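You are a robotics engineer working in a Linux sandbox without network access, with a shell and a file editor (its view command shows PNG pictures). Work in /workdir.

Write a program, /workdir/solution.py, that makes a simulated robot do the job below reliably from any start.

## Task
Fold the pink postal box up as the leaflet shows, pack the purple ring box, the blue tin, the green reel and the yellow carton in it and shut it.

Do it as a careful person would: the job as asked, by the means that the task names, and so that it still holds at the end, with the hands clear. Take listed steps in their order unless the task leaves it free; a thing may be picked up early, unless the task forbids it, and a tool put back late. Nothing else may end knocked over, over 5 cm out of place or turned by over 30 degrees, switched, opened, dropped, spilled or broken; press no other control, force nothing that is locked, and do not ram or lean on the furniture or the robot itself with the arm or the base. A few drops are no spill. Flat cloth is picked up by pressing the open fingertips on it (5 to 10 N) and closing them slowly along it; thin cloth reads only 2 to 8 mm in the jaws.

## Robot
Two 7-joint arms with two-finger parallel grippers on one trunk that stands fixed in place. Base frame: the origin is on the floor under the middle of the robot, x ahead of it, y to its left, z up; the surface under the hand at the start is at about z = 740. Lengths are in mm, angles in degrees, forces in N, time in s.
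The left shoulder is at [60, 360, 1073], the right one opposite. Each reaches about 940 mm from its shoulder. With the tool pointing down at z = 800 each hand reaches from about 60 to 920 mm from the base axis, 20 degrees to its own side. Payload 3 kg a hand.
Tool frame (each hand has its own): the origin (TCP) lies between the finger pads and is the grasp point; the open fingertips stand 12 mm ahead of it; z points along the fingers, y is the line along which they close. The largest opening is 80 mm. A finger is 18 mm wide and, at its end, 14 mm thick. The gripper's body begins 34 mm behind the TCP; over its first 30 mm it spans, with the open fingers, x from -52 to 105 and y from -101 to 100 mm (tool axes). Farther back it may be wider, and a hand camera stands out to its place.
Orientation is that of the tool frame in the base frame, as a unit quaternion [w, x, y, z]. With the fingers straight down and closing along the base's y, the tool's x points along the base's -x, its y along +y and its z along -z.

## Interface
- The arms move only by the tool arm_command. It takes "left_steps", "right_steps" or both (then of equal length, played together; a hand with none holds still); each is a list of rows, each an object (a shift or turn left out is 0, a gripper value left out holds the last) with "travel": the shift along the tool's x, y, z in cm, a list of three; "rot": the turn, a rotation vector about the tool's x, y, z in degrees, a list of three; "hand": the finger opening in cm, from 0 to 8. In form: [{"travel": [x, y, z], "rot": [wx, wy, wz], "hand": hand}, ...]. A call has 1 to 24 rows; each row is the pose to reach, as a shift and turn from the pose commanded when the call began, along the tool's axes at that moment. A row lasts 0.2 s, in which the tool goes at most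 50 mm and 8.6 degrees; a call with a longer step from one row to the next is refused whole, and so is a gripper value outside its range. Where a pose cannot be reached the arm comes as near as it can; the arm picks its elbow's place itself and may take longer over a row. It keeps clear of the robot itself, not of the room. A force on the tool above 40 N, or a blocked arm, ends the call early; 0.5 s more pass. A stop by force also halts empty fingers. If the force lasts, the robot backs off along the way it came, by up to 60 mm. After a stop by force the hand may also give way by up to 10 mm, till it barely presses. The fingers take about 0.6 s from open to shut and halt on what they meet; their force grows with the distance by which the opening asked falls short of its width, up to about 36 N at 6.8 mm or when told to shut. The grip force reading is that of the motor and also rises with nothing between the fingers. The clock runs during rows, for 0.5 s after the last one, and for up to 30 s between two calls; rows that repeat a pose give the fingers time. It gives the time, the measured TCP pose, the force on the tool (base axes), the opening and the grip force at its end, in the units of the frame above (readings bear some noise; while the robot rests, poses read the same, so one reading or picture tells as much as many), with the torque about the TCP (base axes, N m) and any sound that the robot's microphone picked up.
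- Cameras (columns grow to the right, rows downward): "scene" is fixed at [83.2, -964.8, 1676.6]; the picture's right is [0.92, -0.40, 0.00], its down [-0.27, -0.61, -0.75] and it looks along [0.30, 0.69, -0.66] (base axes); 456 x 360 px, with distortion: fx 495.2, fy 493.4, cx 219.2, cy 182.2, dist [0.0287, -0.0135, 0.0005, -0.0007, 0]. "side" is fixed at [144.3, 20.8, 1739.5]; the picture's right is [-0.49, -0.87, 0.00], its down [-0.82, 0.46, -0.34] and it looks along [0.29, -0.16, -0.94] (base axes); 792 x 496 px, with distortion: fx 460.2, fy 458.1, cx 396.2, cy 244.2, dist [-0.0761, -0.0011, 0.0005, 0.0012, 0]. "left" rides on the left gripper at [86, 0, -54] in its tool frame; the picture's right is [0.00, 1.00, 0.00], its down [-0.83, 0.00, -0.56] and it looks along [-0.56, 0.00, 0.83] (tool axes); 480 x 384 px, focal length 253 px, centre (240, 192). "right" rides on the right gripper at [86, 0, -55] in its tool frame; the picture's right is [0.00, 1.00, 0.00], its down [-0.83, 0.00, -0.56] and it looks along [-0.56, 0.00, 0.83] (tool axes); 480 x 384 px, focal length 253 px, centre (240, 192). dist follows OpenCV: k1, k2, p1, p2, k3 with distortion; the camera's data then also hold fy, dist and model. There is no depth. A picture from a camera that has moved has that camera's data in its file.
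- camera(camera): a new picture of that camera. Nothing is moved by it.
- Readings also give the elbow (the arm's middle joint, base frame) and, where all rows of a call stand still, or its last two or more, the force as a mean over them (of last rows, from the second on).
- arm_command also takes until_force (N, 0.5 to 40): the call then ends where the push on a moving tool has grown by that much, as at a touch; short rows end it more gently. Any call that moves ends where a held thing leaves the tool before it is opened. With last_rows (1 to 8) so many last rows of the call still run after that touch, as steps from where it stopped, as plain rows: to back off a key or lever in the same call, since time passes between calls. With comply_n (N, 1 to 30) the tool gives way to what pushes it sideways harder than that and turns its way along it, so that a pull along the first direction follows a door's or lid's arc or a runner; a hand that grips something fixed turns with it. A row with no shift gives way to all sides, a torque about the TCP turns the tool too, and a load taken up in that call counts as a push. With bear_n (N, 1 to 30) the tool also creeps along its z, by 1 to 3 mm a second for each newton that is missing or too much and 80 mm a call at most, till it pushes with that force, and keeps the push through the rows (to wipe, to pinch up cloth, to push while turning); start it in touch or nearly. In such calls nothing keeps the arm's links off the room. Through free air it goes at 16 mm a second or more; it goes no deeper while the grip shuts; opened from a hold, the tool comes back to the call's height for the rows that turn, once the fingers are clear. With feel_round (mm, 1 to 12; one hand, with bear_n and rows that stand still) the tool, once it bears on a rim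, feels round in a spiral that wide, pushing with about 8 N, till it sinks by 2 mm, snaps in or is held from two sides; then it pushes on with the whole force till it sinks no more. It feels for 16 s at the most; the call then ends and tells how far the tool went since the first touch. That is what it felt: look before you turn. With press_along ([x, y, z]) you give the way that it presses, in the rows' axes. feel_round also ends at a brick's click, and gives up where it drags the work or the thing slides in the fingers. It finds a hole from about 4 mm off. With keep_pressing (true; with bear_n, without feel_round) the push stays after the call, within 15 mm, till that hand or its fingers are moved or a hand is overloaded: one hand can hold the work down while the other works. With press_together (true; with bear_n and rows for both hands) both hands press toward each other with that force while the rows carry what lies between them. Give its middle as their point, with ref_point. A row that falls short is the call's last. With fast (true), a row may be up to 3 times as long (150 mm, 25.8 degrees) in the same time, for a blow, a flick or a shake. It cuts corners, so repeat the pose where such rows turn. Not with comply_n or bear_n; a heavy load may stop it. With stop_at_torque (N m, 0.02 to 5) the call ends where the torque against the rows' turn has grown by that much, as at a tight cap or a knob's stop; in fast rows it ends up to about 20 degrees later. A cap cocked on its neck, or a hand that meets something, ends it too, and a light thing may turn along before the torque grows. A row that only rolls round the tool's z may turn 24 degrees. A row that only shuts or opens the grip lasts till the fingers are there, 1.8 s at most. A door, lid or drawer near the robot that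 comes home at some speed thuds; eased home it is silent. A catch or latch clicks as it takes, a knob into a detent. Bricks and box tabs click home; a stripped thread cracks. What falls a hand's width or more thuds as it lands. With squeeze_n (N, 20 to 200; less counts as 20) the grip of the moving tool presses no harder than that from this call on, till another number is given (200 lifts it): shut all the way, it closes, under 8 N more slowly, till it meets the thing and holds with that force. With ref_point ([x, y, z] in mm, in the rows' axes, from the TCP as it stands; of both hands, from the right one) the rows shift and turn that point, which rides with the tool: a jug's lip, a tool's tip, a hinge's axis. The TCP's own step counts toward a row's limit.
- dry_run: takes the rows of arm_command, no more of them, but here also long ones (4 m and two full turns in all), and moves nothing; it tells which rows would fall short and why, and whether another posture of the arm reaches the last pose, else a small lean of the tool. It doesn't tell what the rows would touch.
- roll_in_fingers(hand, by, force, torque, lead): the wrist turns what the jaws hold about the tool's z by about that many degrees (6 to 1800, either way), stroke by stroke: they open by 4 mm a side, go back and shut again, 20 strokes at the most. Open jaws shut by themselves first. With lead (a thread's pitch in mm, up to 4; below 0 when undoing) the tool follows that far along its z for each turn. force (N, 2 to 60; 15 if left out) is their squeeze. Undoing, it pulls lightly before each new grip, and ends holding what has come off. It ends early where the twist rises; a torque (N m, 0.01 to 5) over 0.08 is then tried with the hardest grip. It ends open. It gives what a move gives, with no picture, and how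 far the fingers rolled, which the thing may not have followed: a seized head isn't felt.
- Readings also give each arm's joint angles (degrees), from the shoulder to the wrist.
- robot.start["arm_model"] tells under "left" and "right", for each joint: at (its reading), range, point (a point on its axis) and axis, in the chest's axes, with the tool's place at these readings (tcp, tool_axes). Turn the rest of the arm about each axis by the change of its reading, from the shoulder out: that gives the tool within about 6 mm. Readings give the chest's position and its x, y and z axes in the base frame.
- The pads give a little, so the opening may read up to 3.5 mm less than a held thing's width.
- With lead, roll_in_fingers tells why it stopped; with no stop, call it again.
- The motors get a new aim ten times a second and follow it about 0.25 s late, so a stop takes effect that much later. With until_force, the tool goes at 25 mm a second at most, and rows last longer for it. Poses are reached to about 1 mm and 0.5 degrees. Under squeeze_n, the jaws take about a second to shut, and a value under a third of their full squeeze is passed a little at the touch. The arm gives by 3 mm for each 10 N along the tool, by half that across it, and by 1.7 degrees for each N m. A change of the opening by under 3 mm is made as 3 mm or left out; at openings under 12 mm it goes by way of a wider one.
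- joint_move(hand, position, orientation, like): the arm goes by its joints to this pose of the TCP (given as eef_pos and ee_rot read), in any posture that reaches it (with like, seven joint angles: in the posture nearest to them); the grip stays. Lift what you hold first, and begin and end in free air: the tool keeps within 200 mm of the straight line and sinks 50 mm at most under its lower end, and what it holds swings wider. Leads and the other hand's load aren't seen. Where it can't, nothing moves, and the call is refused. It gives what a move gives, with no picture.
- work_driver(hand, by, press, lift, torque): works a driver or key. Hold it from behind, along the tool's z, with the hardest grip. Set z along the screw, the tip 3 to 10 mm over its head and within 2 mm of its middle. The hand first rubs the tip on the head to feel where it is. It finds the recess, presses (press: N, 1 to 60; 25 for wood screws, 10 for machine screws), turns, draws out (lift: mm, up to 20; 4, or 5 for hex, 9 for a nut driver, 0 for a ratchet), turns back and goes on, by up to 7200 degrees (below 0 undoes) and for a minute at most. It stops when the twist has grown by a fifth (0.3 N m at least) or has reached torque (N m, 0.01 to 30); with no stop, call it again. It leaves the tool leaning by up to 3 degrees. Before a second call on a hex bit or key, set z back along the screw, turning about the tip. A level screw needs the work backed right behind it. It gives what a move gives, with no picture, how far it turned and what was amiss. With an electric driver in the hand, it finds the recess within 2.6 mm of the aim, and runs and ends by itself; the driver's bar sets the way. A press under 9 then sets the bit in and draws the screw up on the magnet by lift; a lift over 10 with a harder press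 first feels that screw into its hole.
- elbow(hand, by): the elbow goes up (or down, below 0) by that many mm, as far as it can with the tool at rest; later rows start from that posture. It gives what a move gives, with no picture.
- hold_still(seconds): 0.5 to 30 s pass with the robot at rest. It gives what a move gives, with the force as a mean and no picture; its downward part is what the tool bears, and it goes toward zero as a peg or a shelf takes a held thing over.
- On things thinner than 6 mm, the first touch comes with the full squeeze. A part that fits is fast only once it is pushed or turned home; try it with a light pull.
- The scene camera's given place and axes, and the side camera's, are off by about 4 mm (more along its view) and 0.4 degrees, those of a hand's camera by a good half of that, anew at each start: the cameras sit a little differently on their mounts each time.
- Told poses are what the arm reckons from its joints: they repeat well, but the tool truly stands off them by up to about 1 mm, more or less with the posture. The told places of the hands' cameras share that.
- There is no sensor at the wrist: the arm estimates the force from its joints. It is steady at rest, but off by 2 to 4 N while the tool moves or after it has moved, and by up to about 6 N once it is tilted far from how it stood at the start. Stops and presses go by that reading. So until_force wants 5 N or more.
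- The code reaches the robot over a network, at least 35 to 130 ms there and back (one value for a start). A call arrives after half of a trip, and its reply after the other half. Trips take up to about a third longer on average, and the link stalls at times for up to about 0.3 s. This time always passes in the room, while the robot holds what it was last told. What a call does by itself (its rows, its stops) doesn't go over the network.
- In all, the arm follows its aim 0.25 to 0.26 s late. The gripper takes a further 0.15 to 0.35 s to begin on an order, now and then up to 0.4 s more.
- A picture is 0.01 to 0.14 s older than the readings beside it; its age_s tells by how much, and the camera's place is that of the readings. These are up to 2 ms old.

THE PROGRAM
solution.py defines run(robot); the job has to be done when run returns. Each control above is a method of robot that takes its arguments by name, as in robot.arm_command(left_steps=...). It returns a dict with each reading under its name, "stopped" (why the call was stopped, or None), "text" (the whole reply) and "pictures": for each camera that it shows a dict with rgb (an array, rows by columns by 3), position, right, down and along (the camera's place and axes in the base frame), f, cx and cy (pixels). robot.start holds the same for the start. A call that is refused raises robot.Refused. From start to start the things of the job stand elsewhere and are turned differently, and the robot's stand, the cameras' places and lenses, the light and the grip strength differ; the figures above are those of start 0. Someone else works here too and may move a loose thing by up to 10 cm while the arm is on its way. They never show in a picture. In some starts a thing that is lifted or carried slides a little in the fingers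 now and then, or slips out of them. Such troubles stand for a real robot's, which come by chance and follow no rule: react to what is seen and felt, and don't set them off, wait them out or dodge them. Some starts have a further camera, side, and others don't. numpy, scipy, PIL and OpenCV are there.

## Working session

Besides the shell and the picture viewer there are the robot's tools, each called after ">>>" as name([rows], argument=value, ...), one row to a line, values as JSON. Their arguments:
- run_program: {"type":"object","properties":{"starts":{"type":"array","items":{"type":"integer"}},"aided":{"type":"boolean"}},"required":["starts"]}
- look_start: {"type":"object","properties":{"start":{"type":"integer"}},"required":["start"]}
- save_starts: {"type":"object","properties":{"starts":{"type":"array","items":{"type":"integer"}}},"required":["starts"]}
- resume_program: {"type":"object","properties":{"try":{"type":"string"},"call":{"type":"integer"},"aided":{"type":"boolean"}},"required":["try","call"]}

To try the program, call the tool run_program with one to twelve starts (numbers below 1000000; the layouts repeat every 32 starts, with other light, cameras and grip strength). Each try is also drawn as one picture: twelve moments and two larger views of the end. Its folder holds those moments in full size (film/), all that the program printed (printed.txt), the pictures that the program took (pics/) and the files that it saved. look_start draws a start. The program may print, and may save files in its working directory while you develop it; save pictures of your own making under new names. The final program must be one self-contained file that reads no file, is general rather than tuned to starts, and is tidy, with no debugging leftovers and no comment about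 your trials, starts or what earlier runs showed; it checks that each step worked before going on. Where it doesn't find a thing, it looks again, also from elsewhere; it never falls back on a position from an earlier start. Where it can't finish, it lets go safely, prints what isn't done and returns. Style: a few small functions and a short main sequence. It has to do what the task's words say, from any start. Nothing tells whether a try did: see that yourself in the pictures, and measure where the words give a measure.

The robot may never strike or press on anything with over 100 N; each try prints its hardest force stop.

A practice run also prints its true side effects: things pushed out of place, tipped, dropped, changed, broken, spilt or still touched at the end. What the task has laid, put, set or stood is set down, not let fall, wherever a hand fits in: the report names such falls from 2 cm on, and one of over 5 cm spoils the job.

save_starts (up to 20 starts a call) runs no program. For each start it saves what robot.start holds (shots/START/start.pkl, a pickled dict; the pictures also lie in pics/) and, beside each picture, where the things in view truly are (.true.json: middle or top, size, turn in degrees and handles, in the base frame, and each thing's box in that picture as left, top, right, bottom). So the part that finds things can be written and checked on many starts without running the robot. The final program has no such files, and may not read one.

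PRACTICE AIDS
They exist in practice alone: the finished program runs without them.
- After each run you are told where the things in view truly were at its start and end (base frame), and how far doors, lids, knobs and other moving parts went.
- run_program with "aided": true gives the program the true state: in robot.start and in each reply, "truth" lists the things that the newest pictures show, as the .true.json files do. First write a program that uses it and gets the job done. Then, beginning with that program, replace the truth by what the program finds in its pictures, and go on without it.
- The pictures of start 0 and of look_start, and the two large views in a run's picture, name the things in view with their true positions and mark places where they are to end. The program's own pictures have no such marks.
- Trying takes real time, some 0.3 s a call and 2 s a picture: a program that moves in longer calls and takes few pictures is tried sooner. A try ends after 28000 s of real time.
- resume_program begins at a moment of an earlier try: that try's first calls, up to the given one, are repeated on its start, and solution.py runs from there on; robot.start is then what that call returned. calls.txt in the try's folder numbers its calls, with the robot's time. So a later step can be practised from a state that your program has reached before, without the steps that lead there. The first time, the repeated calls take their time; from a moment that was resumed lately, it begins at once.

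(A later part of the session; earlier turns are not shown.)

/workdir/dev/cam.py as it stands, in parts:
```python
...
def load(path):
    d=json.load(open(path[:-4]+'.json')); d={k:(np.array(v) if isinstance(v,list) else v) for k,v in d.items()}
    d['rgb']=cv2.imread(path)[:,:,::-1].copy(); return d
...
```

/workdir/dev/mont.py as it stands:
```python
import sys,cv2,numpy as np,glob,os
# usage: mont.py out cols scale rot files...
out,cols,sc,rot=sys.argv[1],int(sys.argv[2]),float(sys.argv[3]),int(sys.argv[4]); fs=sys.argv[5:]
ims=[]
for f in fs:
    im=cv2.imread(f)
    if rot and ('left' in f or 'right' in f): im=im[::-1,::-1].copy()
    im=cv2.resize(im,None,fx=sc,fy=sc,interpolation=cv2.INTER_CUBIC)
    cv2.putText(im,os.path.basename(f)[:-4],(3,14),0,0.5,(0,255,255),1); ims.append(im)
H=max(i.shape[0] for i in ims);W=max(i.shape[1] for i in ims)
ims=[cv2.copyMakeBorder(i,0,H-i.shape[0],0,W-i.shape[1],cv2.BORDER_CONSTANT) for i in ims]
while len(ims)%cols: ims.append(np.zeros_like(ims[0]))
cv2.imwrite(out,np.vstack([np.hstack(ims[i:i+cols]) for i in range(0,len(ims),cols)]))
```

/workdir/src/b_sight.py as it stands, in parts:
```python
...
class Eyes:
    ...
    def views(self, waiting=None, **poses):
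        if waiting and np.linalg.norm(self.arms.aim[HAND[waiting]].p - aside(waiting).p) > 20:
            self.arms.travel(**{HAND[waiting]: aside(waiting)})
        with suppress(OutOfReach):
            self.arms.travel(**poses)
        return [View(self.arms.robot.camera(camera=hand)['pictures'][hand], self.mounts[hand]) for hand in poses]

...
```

>>> run_program(starts=[46,50,20,22,23,24,26,28], aided=true)

```text
start 46: the program ran to its end; ended at 993 s after 378 calls; force stops 0; side effects: none; picture: runs/093_start46/film.png
truly, at the start (base frame, mm): pink postal box middle [600.0, -32.0, 741.0], turned -85.0 degrees; purple ring box middle [639.0, 250.0, 755.0], turned -45.0 degrees; pink postal box inside top [602.0, -32.0, 743.0], turned -85.0 degrees; blue tin middle [808.0, 219.0, 751.0], turned 43.0 degrees; green reel middle [537.0, -234.0, 750.0], turned 54.0 degrees; yellow carton middle [706.0, -256.0, 751.0], turned 175.0 degrees; pink postal box left side middle [589.0, 85.0, 741.0], turned to 0.0 degrees (shut 90.0, open 0.0); pink postal box left front ear middle [499.0, 77.0, 741.0], turned to -0.0 degrees (shut 90.0, open 0.0); pink postal box left back ear middle [676.0, 93.0, 741.0], turned to 0.0 degrees (shut 90.0, open 0.0); pink postal box right front ear middle [521.0, -158.0, 741.0], turned to -0.0 degrees (shut 90.0, open 0.0); pink postal box left lid wing middle [763.0, 91.0, 741.0], turned to 0.0 degrees (shut 90.0, open 0.0); pink postal box front wall middle [512.0, -41.0, 741.0], turned to -0.0 degrees (shut 90.0, open 0.0); pink postal box right side middle [611.0, -150.0, 741.0], turned to 0.0 degrees (shut 90.0, open 0.0); pink postal box back wall middle [688.0, -24.0, 741.0], turned to -0.0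 degrees (shut 90.0, open 0.0); pink postal box wall top middle [487.0, -43.0, 741.0], turned to -0.0 degrees (shut 90.0, open 0.0); pink postal box inner wall middle [463.0, -45.0, 741.0], turned to 0.0 degrees (shut 90.0, open 0.0)
truly, at the end (base frame, mm): pink postal box middle [513.0, -40.0, 741.0], turned 0.0 degrees; pink postal box inside top [513.0, -38.0, 743.0], turned 0.0 degrees; blue tin middle [477.0, -19.0, 754.0], turned 155.0 degrees; green reel middle [551.0, -19.0, 753.0], turned 113.0 degrees; yellow carton middle [549.0, -61.0, 754.0], turned -1.0 degrees; pink postal box wall top middle [513.0, -103.0, 785.0], turned to 87.5 degrees (shut 90.0, open 0.0); pink postal box left back ear middle [441.0, 24.0, 763.0], turned to 89.3 degrees (shut 90.0, open 0.0); pink postal box left front ear middle [444.0, -103.0, 763.0], turned to 89.5 degrees (shut 90.0, open 0.0); pink postal box back wall middle [513.0, 28.0, 763.0], turned to 87.2 degrees (shut 90.0, open 0.0); pink postal box front wall middle [513.0, -106.0, 763.0], turned to 89.3 degrees (shut 90.0, open 0.0); pink postal box inner wall middle [513.0, -99.0, 764.0], turned to 91.5 degrees (shut 90.0, open 0.0); pink postal box lid flap middle [513.0, -95.0, 763.0], turned to 84.7 degrees (shut 90.0, open 0.0); pink postal box lid middle [513.0, -33.0, 782.0], turned to 94.8 degrees (shut 90.0, open 0.0); pink postal box left lid wing middle [422.0, -35.0, 766.0], turned to 92.6 degrees (shut 90.0, open 0.0); pink postal box right back ear middle [585.0, 24.0, 763.0], turned to 89.4 degrees (shut 90.0, open 0.0); pink postal box right front ear middle [583.0, -103.0, 763.0], turned to 89.5 degrees (shut 90.0, open 0.0)
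truly, parts that move: pink postal box left side turns from 90 (shut) to 0 (open) degrees: 0 at the start, 0 to 131 on the way, 90 at the end; pink postal box left front ear turns from 90 (shut) to 0 (open) degrees: -0 at the start, -0 to 153.7 on the way, 89.5 at the end; pink postal box left back ear turns from 90 (shut) to 0 (open) degrees: 0 at the start, 0 to 154.5 on the way, 89.3 at the end; pink postal box right front ear turns from 90 (shut) to 0 (open) degrees: -0 at the start, -0 to 152.5 on the way, 89.5 at the end; pink postal box left lid wing turns from 90 (shut) to 0 (open) degrees: 0 at the start, 0 to 165.8 on the way, 92.6 at the end; pink postal box front wall turns from 90 (shut) to 0 (open) degrees: -0 at the start, -0 to 91.6 on the way, 89.3 at the end; pink postal box right side turns from 90 (shut) to 0 (open) degrees: 0 at the start, 0 to 134 on the way, 89.5 at the end; pink postal box back wall turns from 90 (shut) to 0 (open) degrees: -0 at the start, -0.3 to 90.6 on the way, 87.2 at the end
 #9 ring box off [0.3 3. ]
 #35 reel off [ 3.4 -0.3]
 #48 carton off [ 4.4 -1.4]
 #52 elbows 376.9 -475.9
 #53 elbows 376.9 -477.9
 #54 elbows 376.9 -478.0
 #55 elbows 376.9 -473.0
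 #60 carton unseen
 #315 tin off [3.1 1.1]
The box is folded, packed and shut.
[1, 3, 4, 3, 1, 1, 2, 4, 5, 2]

start 50: the program ran to its end; ended at 925 s after 351 calls; force stops 0; side effects: none; picture: runs/093_start50/film.png
truly, at the start (base frame, mm): pink postal box middle [553.0, -151.0, 741.0], turned -79.0 degrees; purple ring box middle [574.0, 59.0, 755.0], turned 126.0 degrees; pink postal box inside top [555.0, -151.0, 743.0], turned -79.0 degrees; blue tin middle [807.0, 254.0, 751.0], turned 90.0 degrees; green reel middle [513.0, -455.0, 750.0], turned -8.0 degrees; yellow carton middle [774.0, -406.0, 751.0], turned -143.0 degrees; pink postal box right front ear middle [487.0, -284.0, 741.0], turned to -0.0 degrees (shut 90.0, open 0.0); pink postal box wall top middle [442.0, -173.0, 741.0], turned to -0.0 degrees (shut 90.0, open 0.0); pink postal box inner wall middle [418.0, -178.0, 741.0], turned to -0.0 degrees (shut 90.0, open 0.0); pink postal box front wall middle [466.0, -168.0, 741.0], turned to -0.0 degrees (shut 90.0, open 0.0); pink postal box right side middle [576.0, -267.0, 741.0], turned to 0.0 degrees (shut 90.0, open 0.0); pink postal box right back ear middle [662.0, -250.0, 741.0], turned to 0.0 degrees (shut 90.0, open 0.0); pink postal box left front ear middle [441.0, -53.0, 741.0], turned to -0.0 degrees (shut 90.0, open 0.0); pink postal box back wall middle [639.0, -134.0, 741.0], turned to -0.0 degrees (shut 90.0, open 0.0); pink postal box left side middle [530.0, -35.0, 741.0], turned to 0.0 degrees (shut 90.0, open 0.0); pink postal box left back ear middle [616.0, -18.0, 741.0], turned to 0.0 degrees (shut 90.0, open 0.0)
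truly, at the end (base frame, mm): pink postal box middle [516.0, -40.0, 741.0], turned 0.0 degrees; purple ring box middle [479.0, -63.0, 758.0], turned -90.0 degrees; pink postal box inside top [516.0, -39.0, 743.0], turned 0.0 degrees; blue tin middle [481.0, -16.0, 754.0], turned -162.0 degrees; green reel middle [554.0, -21.0, 753.0], turned 67.0 degrees; yellow carton middle [553.0, -65.0, 754.0], turned 0.0 degrees; pink postal box wall top middle [517.0, -104.0, 785.0], turned to 86.0 degrees (shut 90.0, open 0.0); pink postal box left front ear middle [447.0, -104.0, 763.0], turned to 89.5 degrees (shut 90.0, open 0.0); pink postal box left back ear middle [444.0, 23.0, 763.0], turned to 89.3 degrees (shut 90.0, open 0.0); pink postal box front wall middle [517.0, -107.0, 763.0], turned to 89.3 degrees (shut 90.0, open 0.0); pink postal box back wall middle [516.0, 27.0, 763.0], turned to 87.1 degrees (shut 90.0, open 0.0); pink postal box inner wall middle [517.0, -100.0, 764.0], turned to 93.0 degrees (shut 90.0, open 0.0); pink postal box lid flap middle [517.0, -95.0, 765.0], turned to 85.6 degrees (shut 90.0, open 0.0); pink postal box lid middle [516.0, -33.0, 783.0], turned to 93.9 degrees (shut 90.0, open 0.0); pink postal box left lid wing middle [425.0, -36.0, 767.0], turned to 92.8 degrees (shut 90.0, open 0.0); pink postal box right back ear middle [589.0, 23.0, 763.0], turned to 89.4 degrees (shut 90.0, open 0.0)
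truly, parts that move: pink postal box right front ear turns from 90 (shut) to 0 (open) degrees: -0 at the start, -0 to 151.4 on the way, 89.5 at the end; pink postal box wall top turns from 90 (shut) to 0 (open) degrees: -0 at the start, -0 to 86.3 on the way, 86 at the end; pink postal box inner wall turns from 90 (shut) to 0 (open) degrees: -0 at the start, -0 to 110.2 on the way, 93 at the end; pink postal box front wall turns from 90 (shut) to 0 (open) degrees: -0 at the start, -0 to 91.7 on the way, 89.3 at the end; pink postal box right side turns from 90 (shut) to 0 (open) degrees: 0 at the start, 0 to 131.7 on the way, 89.3 at the end; pink postal box right back ear turns from 90 (shut) to 0 (open) degrees: 0 at the start, 0 to 153.2 on the way, 89.4 at the end; pink postal box left front ear turns from 90 (shut) to 0 (open) degrees: -0 at the start, -0 to 153 on the way, 89.5 at the end; pink postal box back wall turns from 90 (shut) to 0 (open) degrees: -0 at the start, -0 to 90.6 on the way, 87.1 at the end
 #3 carton unseen
The box is folded, packed and shut.
[1, 4, 4, 3, 1, 1, 2, 4, 5, 2]

start 20: the program ran to its end; ended at 549 s after 217 calls; force stops 2, the hardest at 55 N; side effects: none; picture: runs/093_start20/film.png
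truly, at the start (base frame, mm): pink postal box middle [607.0, -99.0, 741.0], turned -95.0 degrees; purple ring box middle [691.0, 208.0, 755.0], turned 66.0 degrees; pink postal box inside top [608.0, -100.0, 743.0], turned -95.0 degrees; blue tin middle [736.0, 125.0, 751.0], turned -72.0 degrees; green reel middle [616.0, -460.0, 750.0], turned 57.0 degrees; yellow carton middle [706.0, -287.0, 751.0], turned -171.0 degrees; pink postal box right front ear middle [506.0, -209.0, 741.0], turned to -0.0 degrees (shut 90.0, open 0.0); pink postal box right side middle [596.0, -217.0, 741.0], turned to 0.0 degrees (shut 90.0, open 0.0); pink postal box front wall middle [519.0, -92.0, 741.0], turned to -0.0 degrees (shut 90.0, open 0.0); pink postal box right back ear middle [684.0, -224.0, 741.0], turned to 0.0 degrees (shut 90.0, open 0.0); pink postal box wall top middle [494.0, -90.0, 741.0], turned to -0.0 degrees (shut 90.0, open 0.0); pink postal box inner wall middle [469.0, -88.0, 741.0], turned to 0.0 degrees (shut 90.0, open 0.0); pink postal box left side middle [617.0, 18.0, 741.0], turned to 0.0 degrees (shut 90.0, open 0.0); pink postal box left back ear middle [704.0, 11.0, 741.0], turned to 0.0 degrees (shut 90.0, open 0.0); pink postal box left front ear middle [527.0, 26.0, 741.0], turned to -0.0 degrees (shut 90.0, open 0.0); pink postal box back wall middle [694.0, -107.0, 741.0], turned to -0.0 degrees (shut 90.0, open 0.0)
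truly, at the end (base frame, mm): pink postal box middle [578.0, -75.0, 742.0], turned -84.0 degrees; purple ring box middle [665.0, 345.0, 755.0], turned 90.0 degrees; pink postal box inside top [580.0, -74.0, 743.0], turned -84.0 degrees; blue tin middle [513.0, 344.0, 751.0], turned -58.0 degrees; green reel middle [616.0, -460.0, 750.0], turned 57.0 degrees; yellow carton middle [468.0, -423.0, 751.0], turned -90.0 degrees; pink postal box right side middle [590.0, -175.0, 763.0], turned to 78.1 degrees (shut 90.0, open 0.0); pink postal box right back ear middle [651.0, -144.0, 767.0], turned to 87.8 degrees (shut 90.0, open 0.0); pink postal box left back ear middle [634.0, 8.0, 767.0], turned to 87.5 degrees (shut 90.0, open 0.0); pink postal box left side middle [567.0, 25.0, 763.0], turned to 79.4 degrees (shut 90.0, open 0.0); pink postal box right front ear middle [521.0, -156.0, 768.0], turned to 85.0 degrees (shut 90.0, open 0.0); pink postal box inner wall middle [507.0, -83.0, 789.0], turned to 53.5 degrees (shut 90.0, open 0.0); pink postal box left front ear middle [505.0, -8.0, 768.0], turned to 85.1 degrees (shut 90.0, open 0.0); pink postal box left lid wing middle [739.0, 52.0, 742.0], turned to 0.7 degrees (shut 90.0, open 0.0); pink postal box wall top middle [487.0, -85.0, 779.0], turned to 53.5 degrees (shut 90.0, open 0.0); pink postal box right lid wing middle [763.0, -163.0, 742.0], turned to 0.9 degrees (shut 90.0, open 0.0)
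truly, parts that move: pink postal box right front ear turns from 90 (shut) to 0 (open) degrees: -0 at the start, -0 to 151.3 on the way, 85 at the end; pink postal box right side turns from 90 (shut) to 0 (open) degrees: 0 at the start, 0 to 131.3 on the way, 78.1 at the end; pink postal box front wall turns from 90 (shut) to 0 (open) degrees: -0 at the start, -0 to 91.7 on the way, 51.5 at the end; pink postal box right back ear turns from 90 (shut) to 0 (open) degrees: 0 at the start, 0 to 152.7 on the way, 87.8 at the end; pink postal box wall top turns from 90 (shut) to 0 (open) degrees: -0 at the start, -0 to 96.2 on the way, 53.5 at the end; pink postal box inner wall turns from 90 (shut) to 0 (open) degrees: 0 at the start, 0 to 103.8 on the way, 53.5 at the end; pink postal box left side turns from 90 (shut) to 0 (open) degrees: 0 at the start, 0 to 133.4 on the way, 79.4 at the end; pink postal box left back ear turns from 90 (shut) to 0 (open) degrees: 0 at the start, 0 to 151.7 on the way, 87.5 at the end
 #22 tin off [ 4.5 -0.2]
 #167 stopped in row 19 (right hand): the held thing left the tool
 #180 stopped in row 4 (right hand): the held thing left the tool
Drawing back: stopped in row 4 (right hand): the held thing left the tool; the commanded pose is now the measured one
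 #185 heard: thud
 #195 stopped in row 12 (right hand): the force on the tool passed its limit at 44 N 
Drawing back: stopped in row 12 (right hand): the force on the tool passed its limit at 44 N (the readings are from after the stop); the commanded pose is now the measured one
 #210 stopped in row 9 (right hand): the force on the tool passed its limit at 55 N 
Drawing back: stopped in row 9 (right hand): the force on the tool passed its limit at 55 N (the readings are from after the stop); the commanded pose is now the measured one
Not done: roll the front wall, fold the back wall, fold the flap, fold the wings, pack the things, shut the lid (it is not right after 3 tries).
[1, 4, 4, 3, 3]

start 22: the program ran to its end; ended at 979 s after 362 calls; force stops 0; side effects: none; picture: runs/093_start22/film.png
truly, at the start (base frame, mm): pink postal box middle [580.0, -26.0, 741.0], turned -88.0 degrees; purple ring box middle [626.0, 265.0, 755.0], turned -69.0 degrees; pink postal box inside top [581.0, -26.0, 743.0], turned -88.0 degrees; blue tin middle [763.0, 136.0, 751.0], turned -147.0 degrees; green reel middle [684.0, -227.0, 750.0], turned -128.0 degrees; yellow carton middle [505.0, -239.0, 751.0], turned 91.0 degrees; pink postal box right front ear middle [494.0, -147.0, 741.0], turned to -0.0 degrees (shut 90.0, open 0.0); pink postal box right side middle [584.0, -144.0, 741.0], turned to 0.0 degrees (shut 90.0, open 0.0); pink postal box left back ear middle [662.0, 96.0, 741.0], turned to 0.0 degrees (shut 90.0, open 0.0); pink postal box left side middle [575.0, 92.0, 741.0], turned to 0.0 degrees (shut 90.0, open 0.0); pink postal box left lid wing middle [749.0, 89.0, 741.0], turned to 0.0 degrees (shut 90.0, open 0.0);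 pink postal box right back ear middle [672.0, -140.0, 741.0], turned to 0.0 degrees (shut 90.0, open 0.0); pink postal box left front ear middle [485.0, 88.0, 741.0], turned to -0.0 degrees (shut 90.0, open 0.0); pink postal box front wall middle [491.0, -29.0, 741.0], turned to -0.0 degrees (shut 90.0, open 0.0); pink postal box wall top middle [467.0, -30.0, 741.0], turned to -0.0 degrees (shut 90.0, open 0.0); pink postal box inner wall middle [442.0, -31.0, 741.0], turned to 0.0 degrees (shut 90.0, open 0.0)
truly, at the end (base frame, mm): pink postal box middle [513.0, -41.0, 741.0], turned 0.0 degrees; purple ring box middle [476.0, -70.0, 768.0], turned 0.0 degrees; pink postal box inside top [513.0, -40.0, 743.0], turned 0.0 degrees; blue tin middle [477.0, -20.0, 754.0], turned -36.0 degrees; green reel middle [550.0, -21.0, 753.0], turned -60.0 degrees; yellow carton middle [549.0, -66.0, 754.0], turned 180.0 degrees; pink postal box wall top middle [512.0, -105.0, 785.0], turned to 87.5 degrees (shut 90.0, open 0.0); pink postal box lid flap middle [512.0, -96.0, 780.0], turned to 90.0 degrees (shut 90.0, open 0.0); pink postal box left front ear middle [443.0, -104.0, 763.0], turned to 89.5 degrees (shut 90.0, open 0.0); pink postal box left back ear middle [441.0, 23.0, 763.0], turned to 89.3 degrees (shut 90.0, open 0.0); pink postal box front wall middle [512.0, -108.0, 763.0], turned to 89.3 degrees (shut 90.0, open 0.0); pink postal box back wall middle [513.0, 27.0, 763.0], turned to 86.5 degrees (shut 90.0, open 0.0); pink postal box inner wall middle [512.0, -101.0, 764.0], turned to 91.6 degrees (shut 90.0, open 0.0); pink postal box lid middle [513.0, -33.0, 791.0], turned to 87.4 degrees (shut 90.0, open 0.0); pink postal box left lid wing middle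 [422.0, -37.0, 775.0], turned to 93.0 degrees (shut 90.0, open 0.0); pink postal box right front ear middle [582.0, -105.0, 763.0], turned to 89.5 degrees (shut 90.0, open 0.0)
truly, parts that move: pink postal box right front ear turns from 90 (shut) to 0 (open) degrees: -0 at the start, -0 to 152.2 on the way, 89.5 at the end; pink postal box right side turns from 90 (shut) to 0 (open) degrees: 0 at the start, 0 to 133.4 on the way, 89 at the end; pink postal box left back ear turns from 90 (shut) to 0 (open) degrees: 0 at the start, 0 to 154.7 on the way, 89.3 at the end; pink postal box left side turns from 90 (shut) to 0 (open) degrees: 0 at the start, 0 to 133.1 on the way, 89.6 at the end; pink postal box left lid wing turns from 90 (shut) to 0 (open) degrees: 0 at the start, 0 to 164.8 on the way, 93 at the end; pink postal box right back ear turns from 90 (shut) to 0 (open) degrees: 0 at the start, 0 to 152.8 on the way, 89.2 at the end; pink postal box left front ear turns from 90 (shut) to 0 (open) degrees: -0 at the start, -0 to 154 on the way, 89.5 at the end; pink postal box front wall turns from 90 (shut) to 0 (open) degrees: -0 at the start, -0 to 91.6 on the way, 89.3 at the end
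 #32 reel unseen
#362 513 -41 -1 back87 lid87 flap85/90
The box is folded, packed and shut.
[1, 3, 4, 3, 1, 1, 2, 4, 5, 2]

start 23: the program ran to its end; ended at 932 s after 356 calls; force stops 0; side effects: none; picture: runs/093_start23/film.png
truly, at the start (base frame, mm): pink postal box middle [618.0, -105.0, 741.0], turned -114.0 degrees; purple ring box middle [695.0, 182.0, 755.0], turned -34.0 degrees; pink postal box inside top [620.0, -105.0, 743.0], turned -114.0 degrees; blue tin middle [503.0, 89.0, 751.0], turned -172.0 degrees; green reel middle [768.0, -376.0, 750.0], turned 98.0 degrees; yellow carton middle [662.0, -354.0, 751.0], turned -129.0 degrees; pink postal box left front ear middle [584.0, 40.0, 741.0], turned to -0.0 degrees (shut 90.0, open 0.0); pink postal box inner wall middle [493.0, -48.0, 741.0], turned to 0.0 degrees (shut 90.0, open 0.0); pink postal box wall top middle [515.0, -58.0, 741.0], turned to -0.0 degrees (shut 90.0, open 0.0); pink postal box front wall middle [538.0, -68.0, 741.0], turned to -0.0 degrees (shut 90.0, open 0.0); pink postal box right back ear middle [650.0, -248.0, 741.0], turned to 0.0 degrees (shut 90.0, open 0.0); pink postal box right side middle [570.0, -212.0, 741.0], turned to 0.0 degrees (shut 90.0, open 0.0); pink postal box left side middle [667.0, 3.0, 741.0], turned to 0.0 degrees (shut 90.0, open 0.0); pink postal box right lid wing middle [733.0, -275.0, 741.0], turned to 0.0 degrees (shut 90.0, open 0.0); pink postal box right front ear middle [488.0, -175.0, 741.0], turned to -0.0 degrees (shut 90.0, open 0.0); pink postal box back wall middle [699.0, -141.0, 741.0], turned to -0.0 degrees (shut 90.0, open 0.0)
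truly, at the end (base frame, mm): pink postal box middle [565.0, -40.0, 741.0], turned 0.0 degrees; purple ring box middle [530.0, -69.0, 758.0], turned 89.0 degrees; pink postal box inside top [565.0, -39.0, 743.0], turned 0.0 degrees; blue tin middle [529.0, -20.0, 754.0], turned -51.0 degrees; green reel middle [602.0, -22.0, 753.0], turned 172.0 degrees; yellow carton middle [600.0, -67.0, 754.0], turned -1.0 degrees; pink postal box wall top middle [565.0, -104.0, 785.0], turned to 87.6 degrees (shut 90.0, open 0.0); pink postal box left front ear middle [495.0, -103.0, 763.0], turned to 89.5 degrees (shut 90.0, open 0.0); pink postal box left back ear middle [494.0, 24.0, 763.0], turned to 89.3 degrees (shut 90.0, open 0.0); pink postal box front wall middle [565.0, -107.0, 763.0], turned to 89.3 degrees (shut 90.0, open 0.0); pink postal box back wall middle [566.0, 27.0, 763.0], turned to 87.1 degrees (shut 90.0, open 0.0); pink postal box inner wall middle [565.0, -100.0, 764.0], turned to 91.4 degrees (shut 90.0, open 0.0); pink postal box lid flap middle [565.0, -95.0, 765.0], turned to 85.4 degrees (shut 90.0, open 0.0); pink postal box lid middle [565.0, -33.0, 783.0], turned to 94.1 degrees (shut 90.0, open 0.0); pink postal box left lid wing middle [474.0, -35.0, 767.0], turned to 93.8 degrees (shut 90.0, open 0.0); pink postal box right front ear middle [634.0, -104.0, 763.0], turned to 89.5 degrees (shut 90.0, open 0.0)
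truly, parts that move: pink postal box left front ear turns from 90 (shut) to 0 (open) degrees: -0 at the start, -0 to 152.1 on the way, 89.5 at the end; pink postal box inner wall turns from 90 (shut) to 0 (open) degrees: 0 at the start, 0 to 110 on the way, 91.4 at the end; pink postal box wall top turns from 90 (shut) to 0 (open) degrees: -0 at the start, -0 to 87.9 on the way, 87.6 at the end; pink postal box front wall turns from 90 (shut) to 0 (open) degrees: -0 at the start, -0 to 91.6 on the way, 89.3 at the end; pink postal box right back ear turns from 90 (shut) to 0 (open) degrees: 0 at the start, 0 to 151.6 on the way, 89.3 at the end; pink postal box right side turns from 90 (shut) to 0 (open) degrees: 0 at the start, 0 to 133.5 on the way, 89.3 at the end; pink postal box left side turns from 90 (shut) to 0 (open) degrees: 0 at the start, 0 to 132.5 on the way, 89.8 at the end; pink postal box right lid wing turns from 90 (shut) to 0 (open) degrees: 0 at the start, 0 to 163.9 on the way, 91.7 at the end
 #22 tin off [ 2.9 -1.4]
 #295 tin off [3.  2.4]
The box is folded, packed and shut.
[1, 4, 4, 3, 1, 1, 2, 4, 5, 2]

start 24: the program ran to its end; ended at 972 s after 373 calls; force stops 0; side effects: none; picture: runs/093_start24/film.png
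truly, at the start (base frame, mm): pink postal box middle [526.0, -56.0, 741.0], turned -91.0 degrees; purple ring box middle [663.0, 149.0, 755.0], turned -1.0 degrees; pink postal box inside top [528.0, -56.0, 743.0], turned -91.0 degrees; blue tin middle [442.0, 159.0, 751.0], turned -95.0 degrees; green reel middle [584.0, -327.0, 750.0], turned 133.0 degrees; yellow carton middle [425.0, -323.0, 751.0], turned -119.0 degrees; pink postal box left side middle [529.0, 63.0, 741.0], turned to 0.0 degrees (shut 90.0, open 0.0); pink postal box left back ear middle [616.0, 61.0, 741.0], turned to 0.0 degrees (shut 90.0, open 0.0); pink postal box left front ear middle [438.0, 64.0, 741.0], turned to -0.0 degrees (shut 90.0, open 0.0); pink postal box left lid wing middle [702.0, 49.0, 741.0], turned to 0.0 degrees (shut 90.0, open 0.0); pink postal box back wall middle [614.0, -57.0, 741.0], turned to -0.0 degrees (shut 90.0, open 0.0); pink postal box right back ear middle [611.0, -175.0, 741.0], turned to 0.0 degrees (shut 90.0, open 0.0); pink postal box right side middle [524.0, -174.0, 741.0], turned to 0.0 degrees (shut 90.0, open 0.0); pink postal box front wall middle [438.0, -54.0, 741.0], turned to -0.0 degrees (shut 90.0, open 0.0); pink postal box right lid wing middle [698.0, -167.0, 741.0], turned to 0.0 degrees (shut 90.0, open 0.0); pink postal box wall top middle [413.0, -53.0, 741.0], turned to -0.0 degrees (shut 90.0, open 0.0)
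truly, at the end (base frame, mm): pink postal box middle [499.0, -40.0, 741.0], turned 0.0 degrees; purple ring box middle [463.0, -61.0, 758.0], turned 90.0 degrees; pink postal box inside top [499.0, -38.0, 743.0], turned 0.0 degrees; blue tin middle [463.0, -15.0, 754.0], turned 22.0 degrees; green reel middle [537.0, -18.0, 753.0], turned -163.0 degrees; yellow carton middle [535.0, -63.0, 754.0], turned 0.0 degrees; pink postal box wall top middle [499.0, -103.0, 785.0], turned to 83.2 degrees (shut 90.0, open 0.0); pink postal box left front ear middle [429.0, -103.0, 763.0], turned to 89.5 degrees (shut 90.0, open 0.0); pink postal box left back ear middle [426.0, 24.0, 763.0], turned to 89.3 degrees (shut 90.0, open 0.0); pink postal box front wall middle [499.0, -106.0, 763.0], turned to 89.3 degrees (shut 90.0, open 0.0); pink postal box back wall middle [498.0, 28.0, 763.0], turned to 87.2 degrees (shut 90.0, open 0.0); pink postal box inner wall middle [499.0, -99.0, 764.0], turned to 95.8 degrees (shut 90.0, open 0.0); pink postal box lid flap middle [499.0, -95.0, 763.0], turned to 84.9 degrees (shut 90.0, open 0.0); pink postal box lid middle [499.0, -32.0, 782.0], turned to 94.7 degrees (shut 90.0, open 0.0); pink postal box right front ear middle [568.0, -103.0, 763.0], turned to 89.5 degrees (shut 90.0, open 0.0); pink postal box left lid wing middle [407.0, -35.0, 766.0], turned to 92.4 degrees (shut 90.0, open 0.0)
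truly, parts that move: pink postal box left side turns from 90 (shut) to 0 (open) degrees: 0 at the start, 0 to 133.9 on the way, 89.6 at the end; pink postal box left back ear turns from 90 (shut) to 0 (open) degrees: 0 at the start, 0 to 154.3 on the way, 89.3 at the end; pink postal box left front ear turns from 90 (shut) to 0 (open) degrees: -0 at the start, -0 to 155.8 on the way, 89.5 at the end; pink postal box left lid wing turns from 90 (shut) to 0 (open) degrees: 0 at the start, 0 to 165.3 on the way, 92.4 at the end; pink postal box back wall turns from 90 (shut) to 0 (open) degrees: -0 at the start, -0.1 to 90.6 on the way, 87.2 at the end; pink postal box right back ear turns from 90 (shut) to 0 (open) degrees: 0 at the start, 0 to 153.2 on the way, 89.4 at the end; pink postal box right side turns from 90 (shut) to 0 (open) degrees: 0 at the start, 0 to 131.2 on the way, 89.5 at the end; pink postal box front wall turns from 90 (shut) to 0 (open) degrees: -0 at the start, -0 to 91.7 on the way, 89.3 at the end
 #170 stopped in row 23 (right hand): the held thing left the tool
The box is folded, packed and shut.
[1, 3, 4, 3, 1, 1, 2, 4, 5, 2]

start 26: the program ran to its end; ended at 943 s after 365 calls; force stops 0; side effects: none; picture: runs/093_start26/film.png
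truly, at the start (base frame, mm): pink postal box middle [512.0, 18.0, 741.0], turned -89.0 degrees; purple ring box middle [513.0, 344.0, 755.0], turned 49.0 degrees; pink postal box inside top [514.0, 19.0, 743.0], turned -89.0 degrees; blue tin middle [573.0, 216.0, 751.0], turned 174.0 degrees; green reel middle [392.0, -168.0, 750.0], turned -5.0 degrees; yellow carton middle [551.0, -172.0, 751.0], turned -31.0 degrees; pink postal box left back ear middle [598.0, 137.0, 741.0], turned to 0.0 degrees (shut 90.0, open 0.0); pink postal box right back ear middle [601.0, -98.0, 741.0], turned to 0.0 degrees (shut 90.0, open 0.0); pink postal box right side middle [513.0, -100.0, 741.0], turned to 0.0 degrees (shut 90.0, open 0.0); pink postal box left side middle [510.0, 137.0, 741.0], turned to 0.0 degrees (shut 90.0, open 0.0); pink postal box left lid wing middle [685.0, 129.0, 741.0], turned to 0.0 degrees (shut 90.0, open 0.0); pink postal box right lid wing middle [687.0, -87.0, 741.0], turned to 0.0 degrees (shut 90.0, open 0.0); pink postal box right front ear middle [423.0, -101.0, 741.0], turned to -0.0 degrees (shut 90.0, open 0.0); pink postal box left front ear middle [420.0, 135.0, 741.0], turned to -0.0 degrees (shut 90.0, open 0.0); pink postal box back wall middle [600.0, 20.0, 741.0], turned to -0.0 degrees (shut 90.0, open 0.0); pink postal box lid middle [683.0, 21.0, 741.0], turned to -0.0 degrees (shut 90.0, open 0.0)
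truly, at the end (base frame, mm): pink postal box middle [502.0, -40.0, 741.0], turned 1.0 degrees; purple ring box middle [464.0, -62.0, 758.0], turned 179.0 degrees; pink postal box inside top [502.0, -38.0, 743.0], turned 1.0 degrees; blue tin middle [465.0, -16.0, 754.0], turned -69.0 degrees; green reel middle [539.0, -26.0, 753.0], turned 58.0 degrees; yellow carton middle [537.0, -68.0, 754.0], turned 179.0 degrees; pink postal box wall top middle [502.0, -103.0, 785.0], turned to 89.6 degrees (shut 90.0, open 0.0); pink postal box left front ear middle [433.0, -104.0, 763.0], turned to 89.5 degrees (shut 90.0, open 0.0); pink postal box left back ear middle [429.0, 23.0, 763.0], turned to 89.3 degrees (shut 90.0, open 0.0); pink postal box front wall middle [502.0, -107.0, 763.0], turned to 89.3 degrees (shut 90.0, open 0.0); pink postal box back wall middle [501.0, 28.0, 763.0], turned to 87.1 degrees (shut 90.0, open 0.0); pink postal box lid flap middle [502.0, -95.0, 766.0], turned to 85.9 degrees (shut 90.0, open 0.0); pink postal box inner wall middle [502.0, -100.0, 763.0], turned to 89.4 degrees (shut 90.0, open 0.0); pink postal box lid middle [502.0, -33.0, 784.0], turned to 93.6 degrees (shut 90.0, open 0.0); pink postal box left lid wing middle [410.0, -36.0, 768.0], turned to 93.2 degrees (shut 90.0, open 0.0); pink postal box right front ear middle [572.0, -102.0, 763.0], turned to 89.5 degrees (shut 90.0, open 0.0)
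truly, parts that move: pink postal box left back ear turns from 90 (shut) to 0 (open) degrees: 0 at the start, 0 to 153.5 on the way, 89.3 at the end; pink postal box right back ear turns from 90 (shut) to 0 (open) degrees: 0 at the start, 0 to 154.7 on the way, 89.3 at the end; pink postal box right side turns from 90 (shut) to 0 (open) degrees: 0 at the start, 0 to 133.2 on the way, 89.2 at the end; pink postal box left side turns from 90 (shut) to 0 (open) degrees: 0 at the start, 0 to 130.8 on the way, 89.5 at the end; pink postal box left lid wing turns from 90 (shut) to 0 (open) degrees: 0 at the start, 0 to 167.1 on the way, 93.2 at the end; pink postal box right lid wing turns from 90 (shut) to 0 (open) degrees: 0 at the start, 0 to 169.6 on the way, 94.6 at the end; pink postal box right front ear turns from 90 (shut) to 0 (open) degrees: -0 at the start, -0 to 152.6 on the way, 89.5 at the end; pink postal box left front ear turns from 90 (shut) to 0 (open) degrees: -0 at the start, -0 to 154.2 on the way, 89.5 at the end
 #193 left hand out of reach, approached as far as the arm can: row 2 (row 2: the arm would meet the other arm; short by 15.0 mm and 0.0
The box is folded, packed and shut.
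[1, 4, 4, 3, 1, 1, 2, 4, 5, 2]

start 28: the program ran to its end; ended at 516 s after 193 calls; force stops 3, the hardest at 49 N; side effects: none; picture: runs/093_start28/film.png
truly, at the start (base frame, mm): pink postal box middle [513.0, 78.0, 741.0], turned -89.0 degrees; purple ring box middle [757.0, 338.0, 755.0], turned -99.0 degrees; pink postal box inside top [514.0, 78.0, 743.0], turned -89.0 degrees; blue tin middle [436.0, 341.0, 751.0], turned -50.0 degrees; green reel middle [679.0, -207.0, 750.0], turned -158.0 degrees; yellow carton middle [491.0, -124.0, 751.0], turned -118.0 degrees; pink postal box left side middle [512.0, 196.0, 741.0], turned to 0.0 degrees (shut 90.0, open 0.0); pink postal box left back ear middle [599.0, 197.0, 741.0], turned to 0.0 degrees (shut 90.0, open 0.0); pink postal box left front ear middle [421.0, 195.0, 741.0], turned to -0.0 degrees (shut 90.0, open 0.0); pink postal box left lid wing middle [686.0, 188.0, 741.0], turned to 0.0 degrees (shut 90.0, open 0.0); pink postal box back wall middle [601.0, 79.0, 741.0], turned to -0.0 degrees (shut 90.0, open 0.0); pink postal box front wall middle [424.0, 77.0, 741.0], turned to -0.0 degrees (shut 90.0, open 0.0); pink postal box right back ear middle [601.0, -39.0, 741.0], turned to 0.0 degrees (shut 90.0, open 0.0); pink postal box wall top middle [400.0, 77.0, 741.0], turned to -0.0 degrees (shut 90.0, open 0.0); pink postal box right side middle [514.0, -40.0, 741.0], turned to 0.0 degrees (shut 90.0, open 0.0); pink postal box lid middle [684.0, 80.0, 741.0], turned to -0.0 degrees (shut 90.0, open 0.0)
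truly, at the end (base frame, mm): pink postal box middle [563.0, -40.0, 742.0], turned -81.0 degrees; purple ring box middle [757.0, 338.0, 755.0], turned -99.0 degrees; pink postal box inside top [565.0, -40.0, 743.0], turned -81.0 degrees; blue tin middle [436.0, 341.0, 751.0], turned -50.0 degrees; green reel middle [648.0, -424.0, 750.0], turned -171.0 degrees; yellow carton middle [499.0, -424.0, 751.0], turned -90.0 degrees; pink postal box right side middle [579.0, -140.0, 763.0], turned to 78.8 degrees (shut 90.0, open 0.0); pink postal box right back ear middle [639.0, -106.0, 767.0], turned to 87.1 degrees (shut 90.0, open 0.0); pink postal box left back ear middle [615.0, 46.0, 768.0], turned to 86.4 degrees (shut 90.0, open 0.0); pink postal box right front ear middle [511.0, -124.0, 768.0], turned to 86.7 degrees (shut 90.0, open 0.0); pink postal box left side middle [548.0, 59.0, 763.0], turned to 77.9 degrees (shut 90.0, open 0.0); pink postal box inner wall middle [479.0, -54.0, 802.0], turned to 1.5 degrees (shut 90.0, open 0.0); pink postal box wall top middle [472.0, -55.0, 778.0], turned to 55.7 degrees (shut 90.0, open 0.0); pink postal box left front ear middle [488.0, 23.0, 768.0], turned to 87.3 degrees (shut 90.0, open 0.0); pink postal box left lid wing middle [719.0, 93.0, 742.0], turned to 0.8 degrees (shut 90.0, open 0.0); pink postal box front wall middle [484.0, -53.0, 758.0], turned to 51.1 degrees (shut 90.0, open 0.0)
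truly, parts that move: pink postal box left side turns from 90 (shut) to 0 (open) degrees: 0 at the start, 0 to 131.1 on the way, 77.9 at the end; pink postal box left back ear turns from 90 (shut) to 0 (open) degrees: 0 at the start, 0 to 149.7 on the way, 86.4 at the end; pink postal box left front ear turns from 90 (shut) to 0 (open) degrees: -0 at the start, -0 to 151.6 on the way, 87.3 at the end; pink postal box left lid wing turns from 90 (shut) to 0 (open) degrees: 0 at the start, 0 to 0.8 on the way, 0.8 at the end; pink postal box back wall turns from 90 (shut) to 0 (open) degrees: -0 at the start, -0.1 to 0.8 on the way, -0 at the end; pink postal box front wall turns from 90 (shut) to 0 (open) degrees: -0 at the start, -0 to 90.9 on the way, 51.1 at the end; pink postal box right back ear turns from 90 (shut) to 0 (open) degrees: 0 at the start, 0 to 151 on the way, 87.1 at the end; pink postal box wall top turns from 90 (shut) to 0 (open) degrees: -0 at the start, -0 to 92.7 on the way, 55.7 at the end
 #156 stopped in row 16 (right hand): the force on the tool passed its limit at 43 N 
Drawing back: stopped in row 16 (right hand): the force on the tool passed its limit at 43 N (the readings are from after the stop); the commanded pose is now the measured one
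#163 553 -40 -85 q0.83 front55/51 top90/50 inner101/1 rs79
 #171 stopped in row 12 (right hand): the force on the tool passed its limit at 49 N 
Drawing back: stopped in row 12 (right hand): the force on the tool passed its limit at 49 N (the readings are from after the stop); the commanded pose is now the measured one
#178 559 -41 -83 q0.81 front42/51 top82/54 inner92/2
 #186 stopped in row 11 (right hand): the force on the tool passed its limit at 49 N 
Drawing back: stopped in row 11 (right hand): the force on the tool passed its limit at 49 N (the readings are from after the stop); the commanded pose is now the measured one
Not done: roll the front wall, fold the back wall, fold the flap, fold the wings, pack the things, shut the lid (it is not right after 3 tries).
[1, 4, 4, 3, 3]
```

```bash
cd /workdir; R=runs/093_start22; tail -12 $R/log.txt; python - <<'E'
import pickle
for v in pickle.load(open('runs/093_start22/views.pkl','rb'))[-16:]:
    print(v[0][-2:],v[1],v[2],{k.split()[1]:([round(x) for x in t['centre']],round(t.get('tilt',0))) for k,t in v[3].items() if k.split()[0] in('purple','blue','green','yellow')},v[3].get('box',{}).get('centre'))
E
ls $R/pics | grep png | tail -22 | tr '\n' ' '; python dev/mont.py /tmp/m.png 4 0.9 1 $(ls $R/pics/*.png | tail -22 | sed -n '3,6p;15,22p')
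```

```text
#210 505 -37 -91 flap64 fold_flap
#219 505 -38 -91 lw21 fold_wings
#230 506 -38 -91 rw21 fold_wings
#239 506 -37 -91 lw94 fold_wings
#252 506 -37 -91 rw95 fold_wings
#264 507 -37 -91 base1 back37 pack
#282 507 -38 -91 pack
#298 507 -37 -91 pack
#315 507 -37 -91 pack
#334 507 -37 -91 pack
#348 513 -41 -1 shut
#362 513 -41 -1 back87 lid87 flap85/90 shut
['look', 'pair'] 252 ['left', 'right'] {'ring': ([626, 265, 755], 0), 'tin': ([517, 345, 751], 0), 'reel': ([667, -425, 750], 0), 'carton': ([516, -425, 751], 0)} [520.0, -37.0, 782.0]
['look', 'pair'] 264 ['left', 'right'] {'ring': ([626, 265, 755], 0), 'tin': ([517, 345, 751], 0), 'reel': ([667, -425, 750], 0), 'carton': ([516, -425, 751], 0)} [507.0, -37.0, 741.0]
['put_in', 'approach'] 269 ['left'] {'ring': ([626, 265, 755], 0), 'tin': ([517, 345, 751], 0), 'reel': ([667, -425, 750], 0), 'carton': ([516, -425, 751], 0)} [507.0, -37.0, 741.0]
['look', 'pair'] 282 ['left', 'right'] {'ring': ([482, 0, 758], 0), 'tin': ([517, 345, 751], 0), 'reel': ([667, -425, 750], 0), 'carton': ([516, -425, 751], 0)} [507.0, -37.0, 741.0]
['<lambda>', 'look'] 285 ['left'] {'ring': ([482, 0, 758], 0), 'tin': ([517, 345, 751], 0), 'reel': ([667, -425, 750], 0), 'carton': ([516, -425, 751], 0)} [507.0, -37.0, 741.0]
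['put_in', 'approach'] 287 ['left'] {'ring': ([482, 0, 758], 0), 'tin': ([517, 345, 751], 0), 'reel': ([667, -425, 750], 0), 'carton': ([516, -425, 751], 0)} [507.0, -37.0, 741.0]
['look', 'pair'] 298 ['left', 'right'] {'ring': ([482, 0, 758], 0), 'tin': ([530, -2, 754], 0), 'reel': ([667, -425, 750], 0), 'carton': ([516, -425, 751], 0)} [507.0, -37.0, 741.0]
['<lambda>', 'look'] 301 ['left'] {'ring': ([482, 0, 758], 0), 'tin': ([530, -2, 754], 0), 'reel': ([667, -425, 750], 0), 'carton': ([516, -425, 751], 0)} [507.0, -37.0, 741.0]
['put_in', 'approach'] 304 ['right'] {'ring': ([482, 0, 758], 0), 'tin': ([530, -2, 754], 0), 'reel': ([667, -425, 750], 0), 'carton': ([516, -425, 751], 0)} [507.0, -37.0, 741.0]
['look', 'pair'] 315 ['left', 'right'] {'ring': ([482, 0, 758], 0), 'tin': ([530, -2, 754], 0), 'reel': ([530, -74, 753], 0), 'carton': ([516, -425, 751], 0)} [507.0, -37.0, 741.0]
['<lambda>', 'look'] 318 ['left'] {'ring': ([482, 0, 758], 0), 'tin': ([530, -2, 754], 0), 'reel': ([530, -74, 753], 0), 'carton': ([516, -425, 751], 0)} [507.0, -37.0, 741.0]
['put_in', 'approach'] 321 ['right'] {'ring': ([482, 0, 758], 0), 'tin': ([530, -2, 754], 0), 'reel': ([530, -74, 753], 0), 'carton': ([516, -425, 751], 0)} [507.0, -37.0, 741.0]
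['look', 'pair'] 334 ['left', 'right'] {'ring': ([482, 0, 758], 0), 'tin': ([530, -1, 754], 0), 'reel': ([530, -74, 753], 0), 'carton': ([483, -73, 754], 0)} [507.0, -37.0, 741.0]
['<lambda>', 'look'] 337 ['left'] {'ring': ([482, 0, 758], 0), 'tin': ([530, -1, 754], 0), 'reel': ([530, -74, 753], 0), 'carton': ([483, -73, 754], 0)} [507.0, -37.0, 741.0]
['look', 'pair'] 348 ['left', 'right'] {'ring': ([477, -66, 758], 0), 'tin': ([478, -18, 754], 0), 'reel': ([551, -20, 753], 0), 'carton': ([550, -65, 754], 0)} [513.0, -41.0, 741.0]
['look', 'pair'] 362 ['left', 'right'] {'ring': ([476, -70, 768], 39), 'tin': ([477, -20, 754], 0), 'reel': ([550, -21, 753], 0), 'carton': ([549, -66, 754], 0)} [513.0, -41.0, 741.0]
308_left.png 309_right.png 315_left.png 327_left.png 328_right.png 331_left.png 334_left.png 344_left.png 345_right.png 348_left.png 351_right.png 362_left.png 363_right.png 366_left.png 369_right.png 382_left.png 383_right.png 386_left.png 397_left.png 398_right.png 412_left.png 413_right.png 
```

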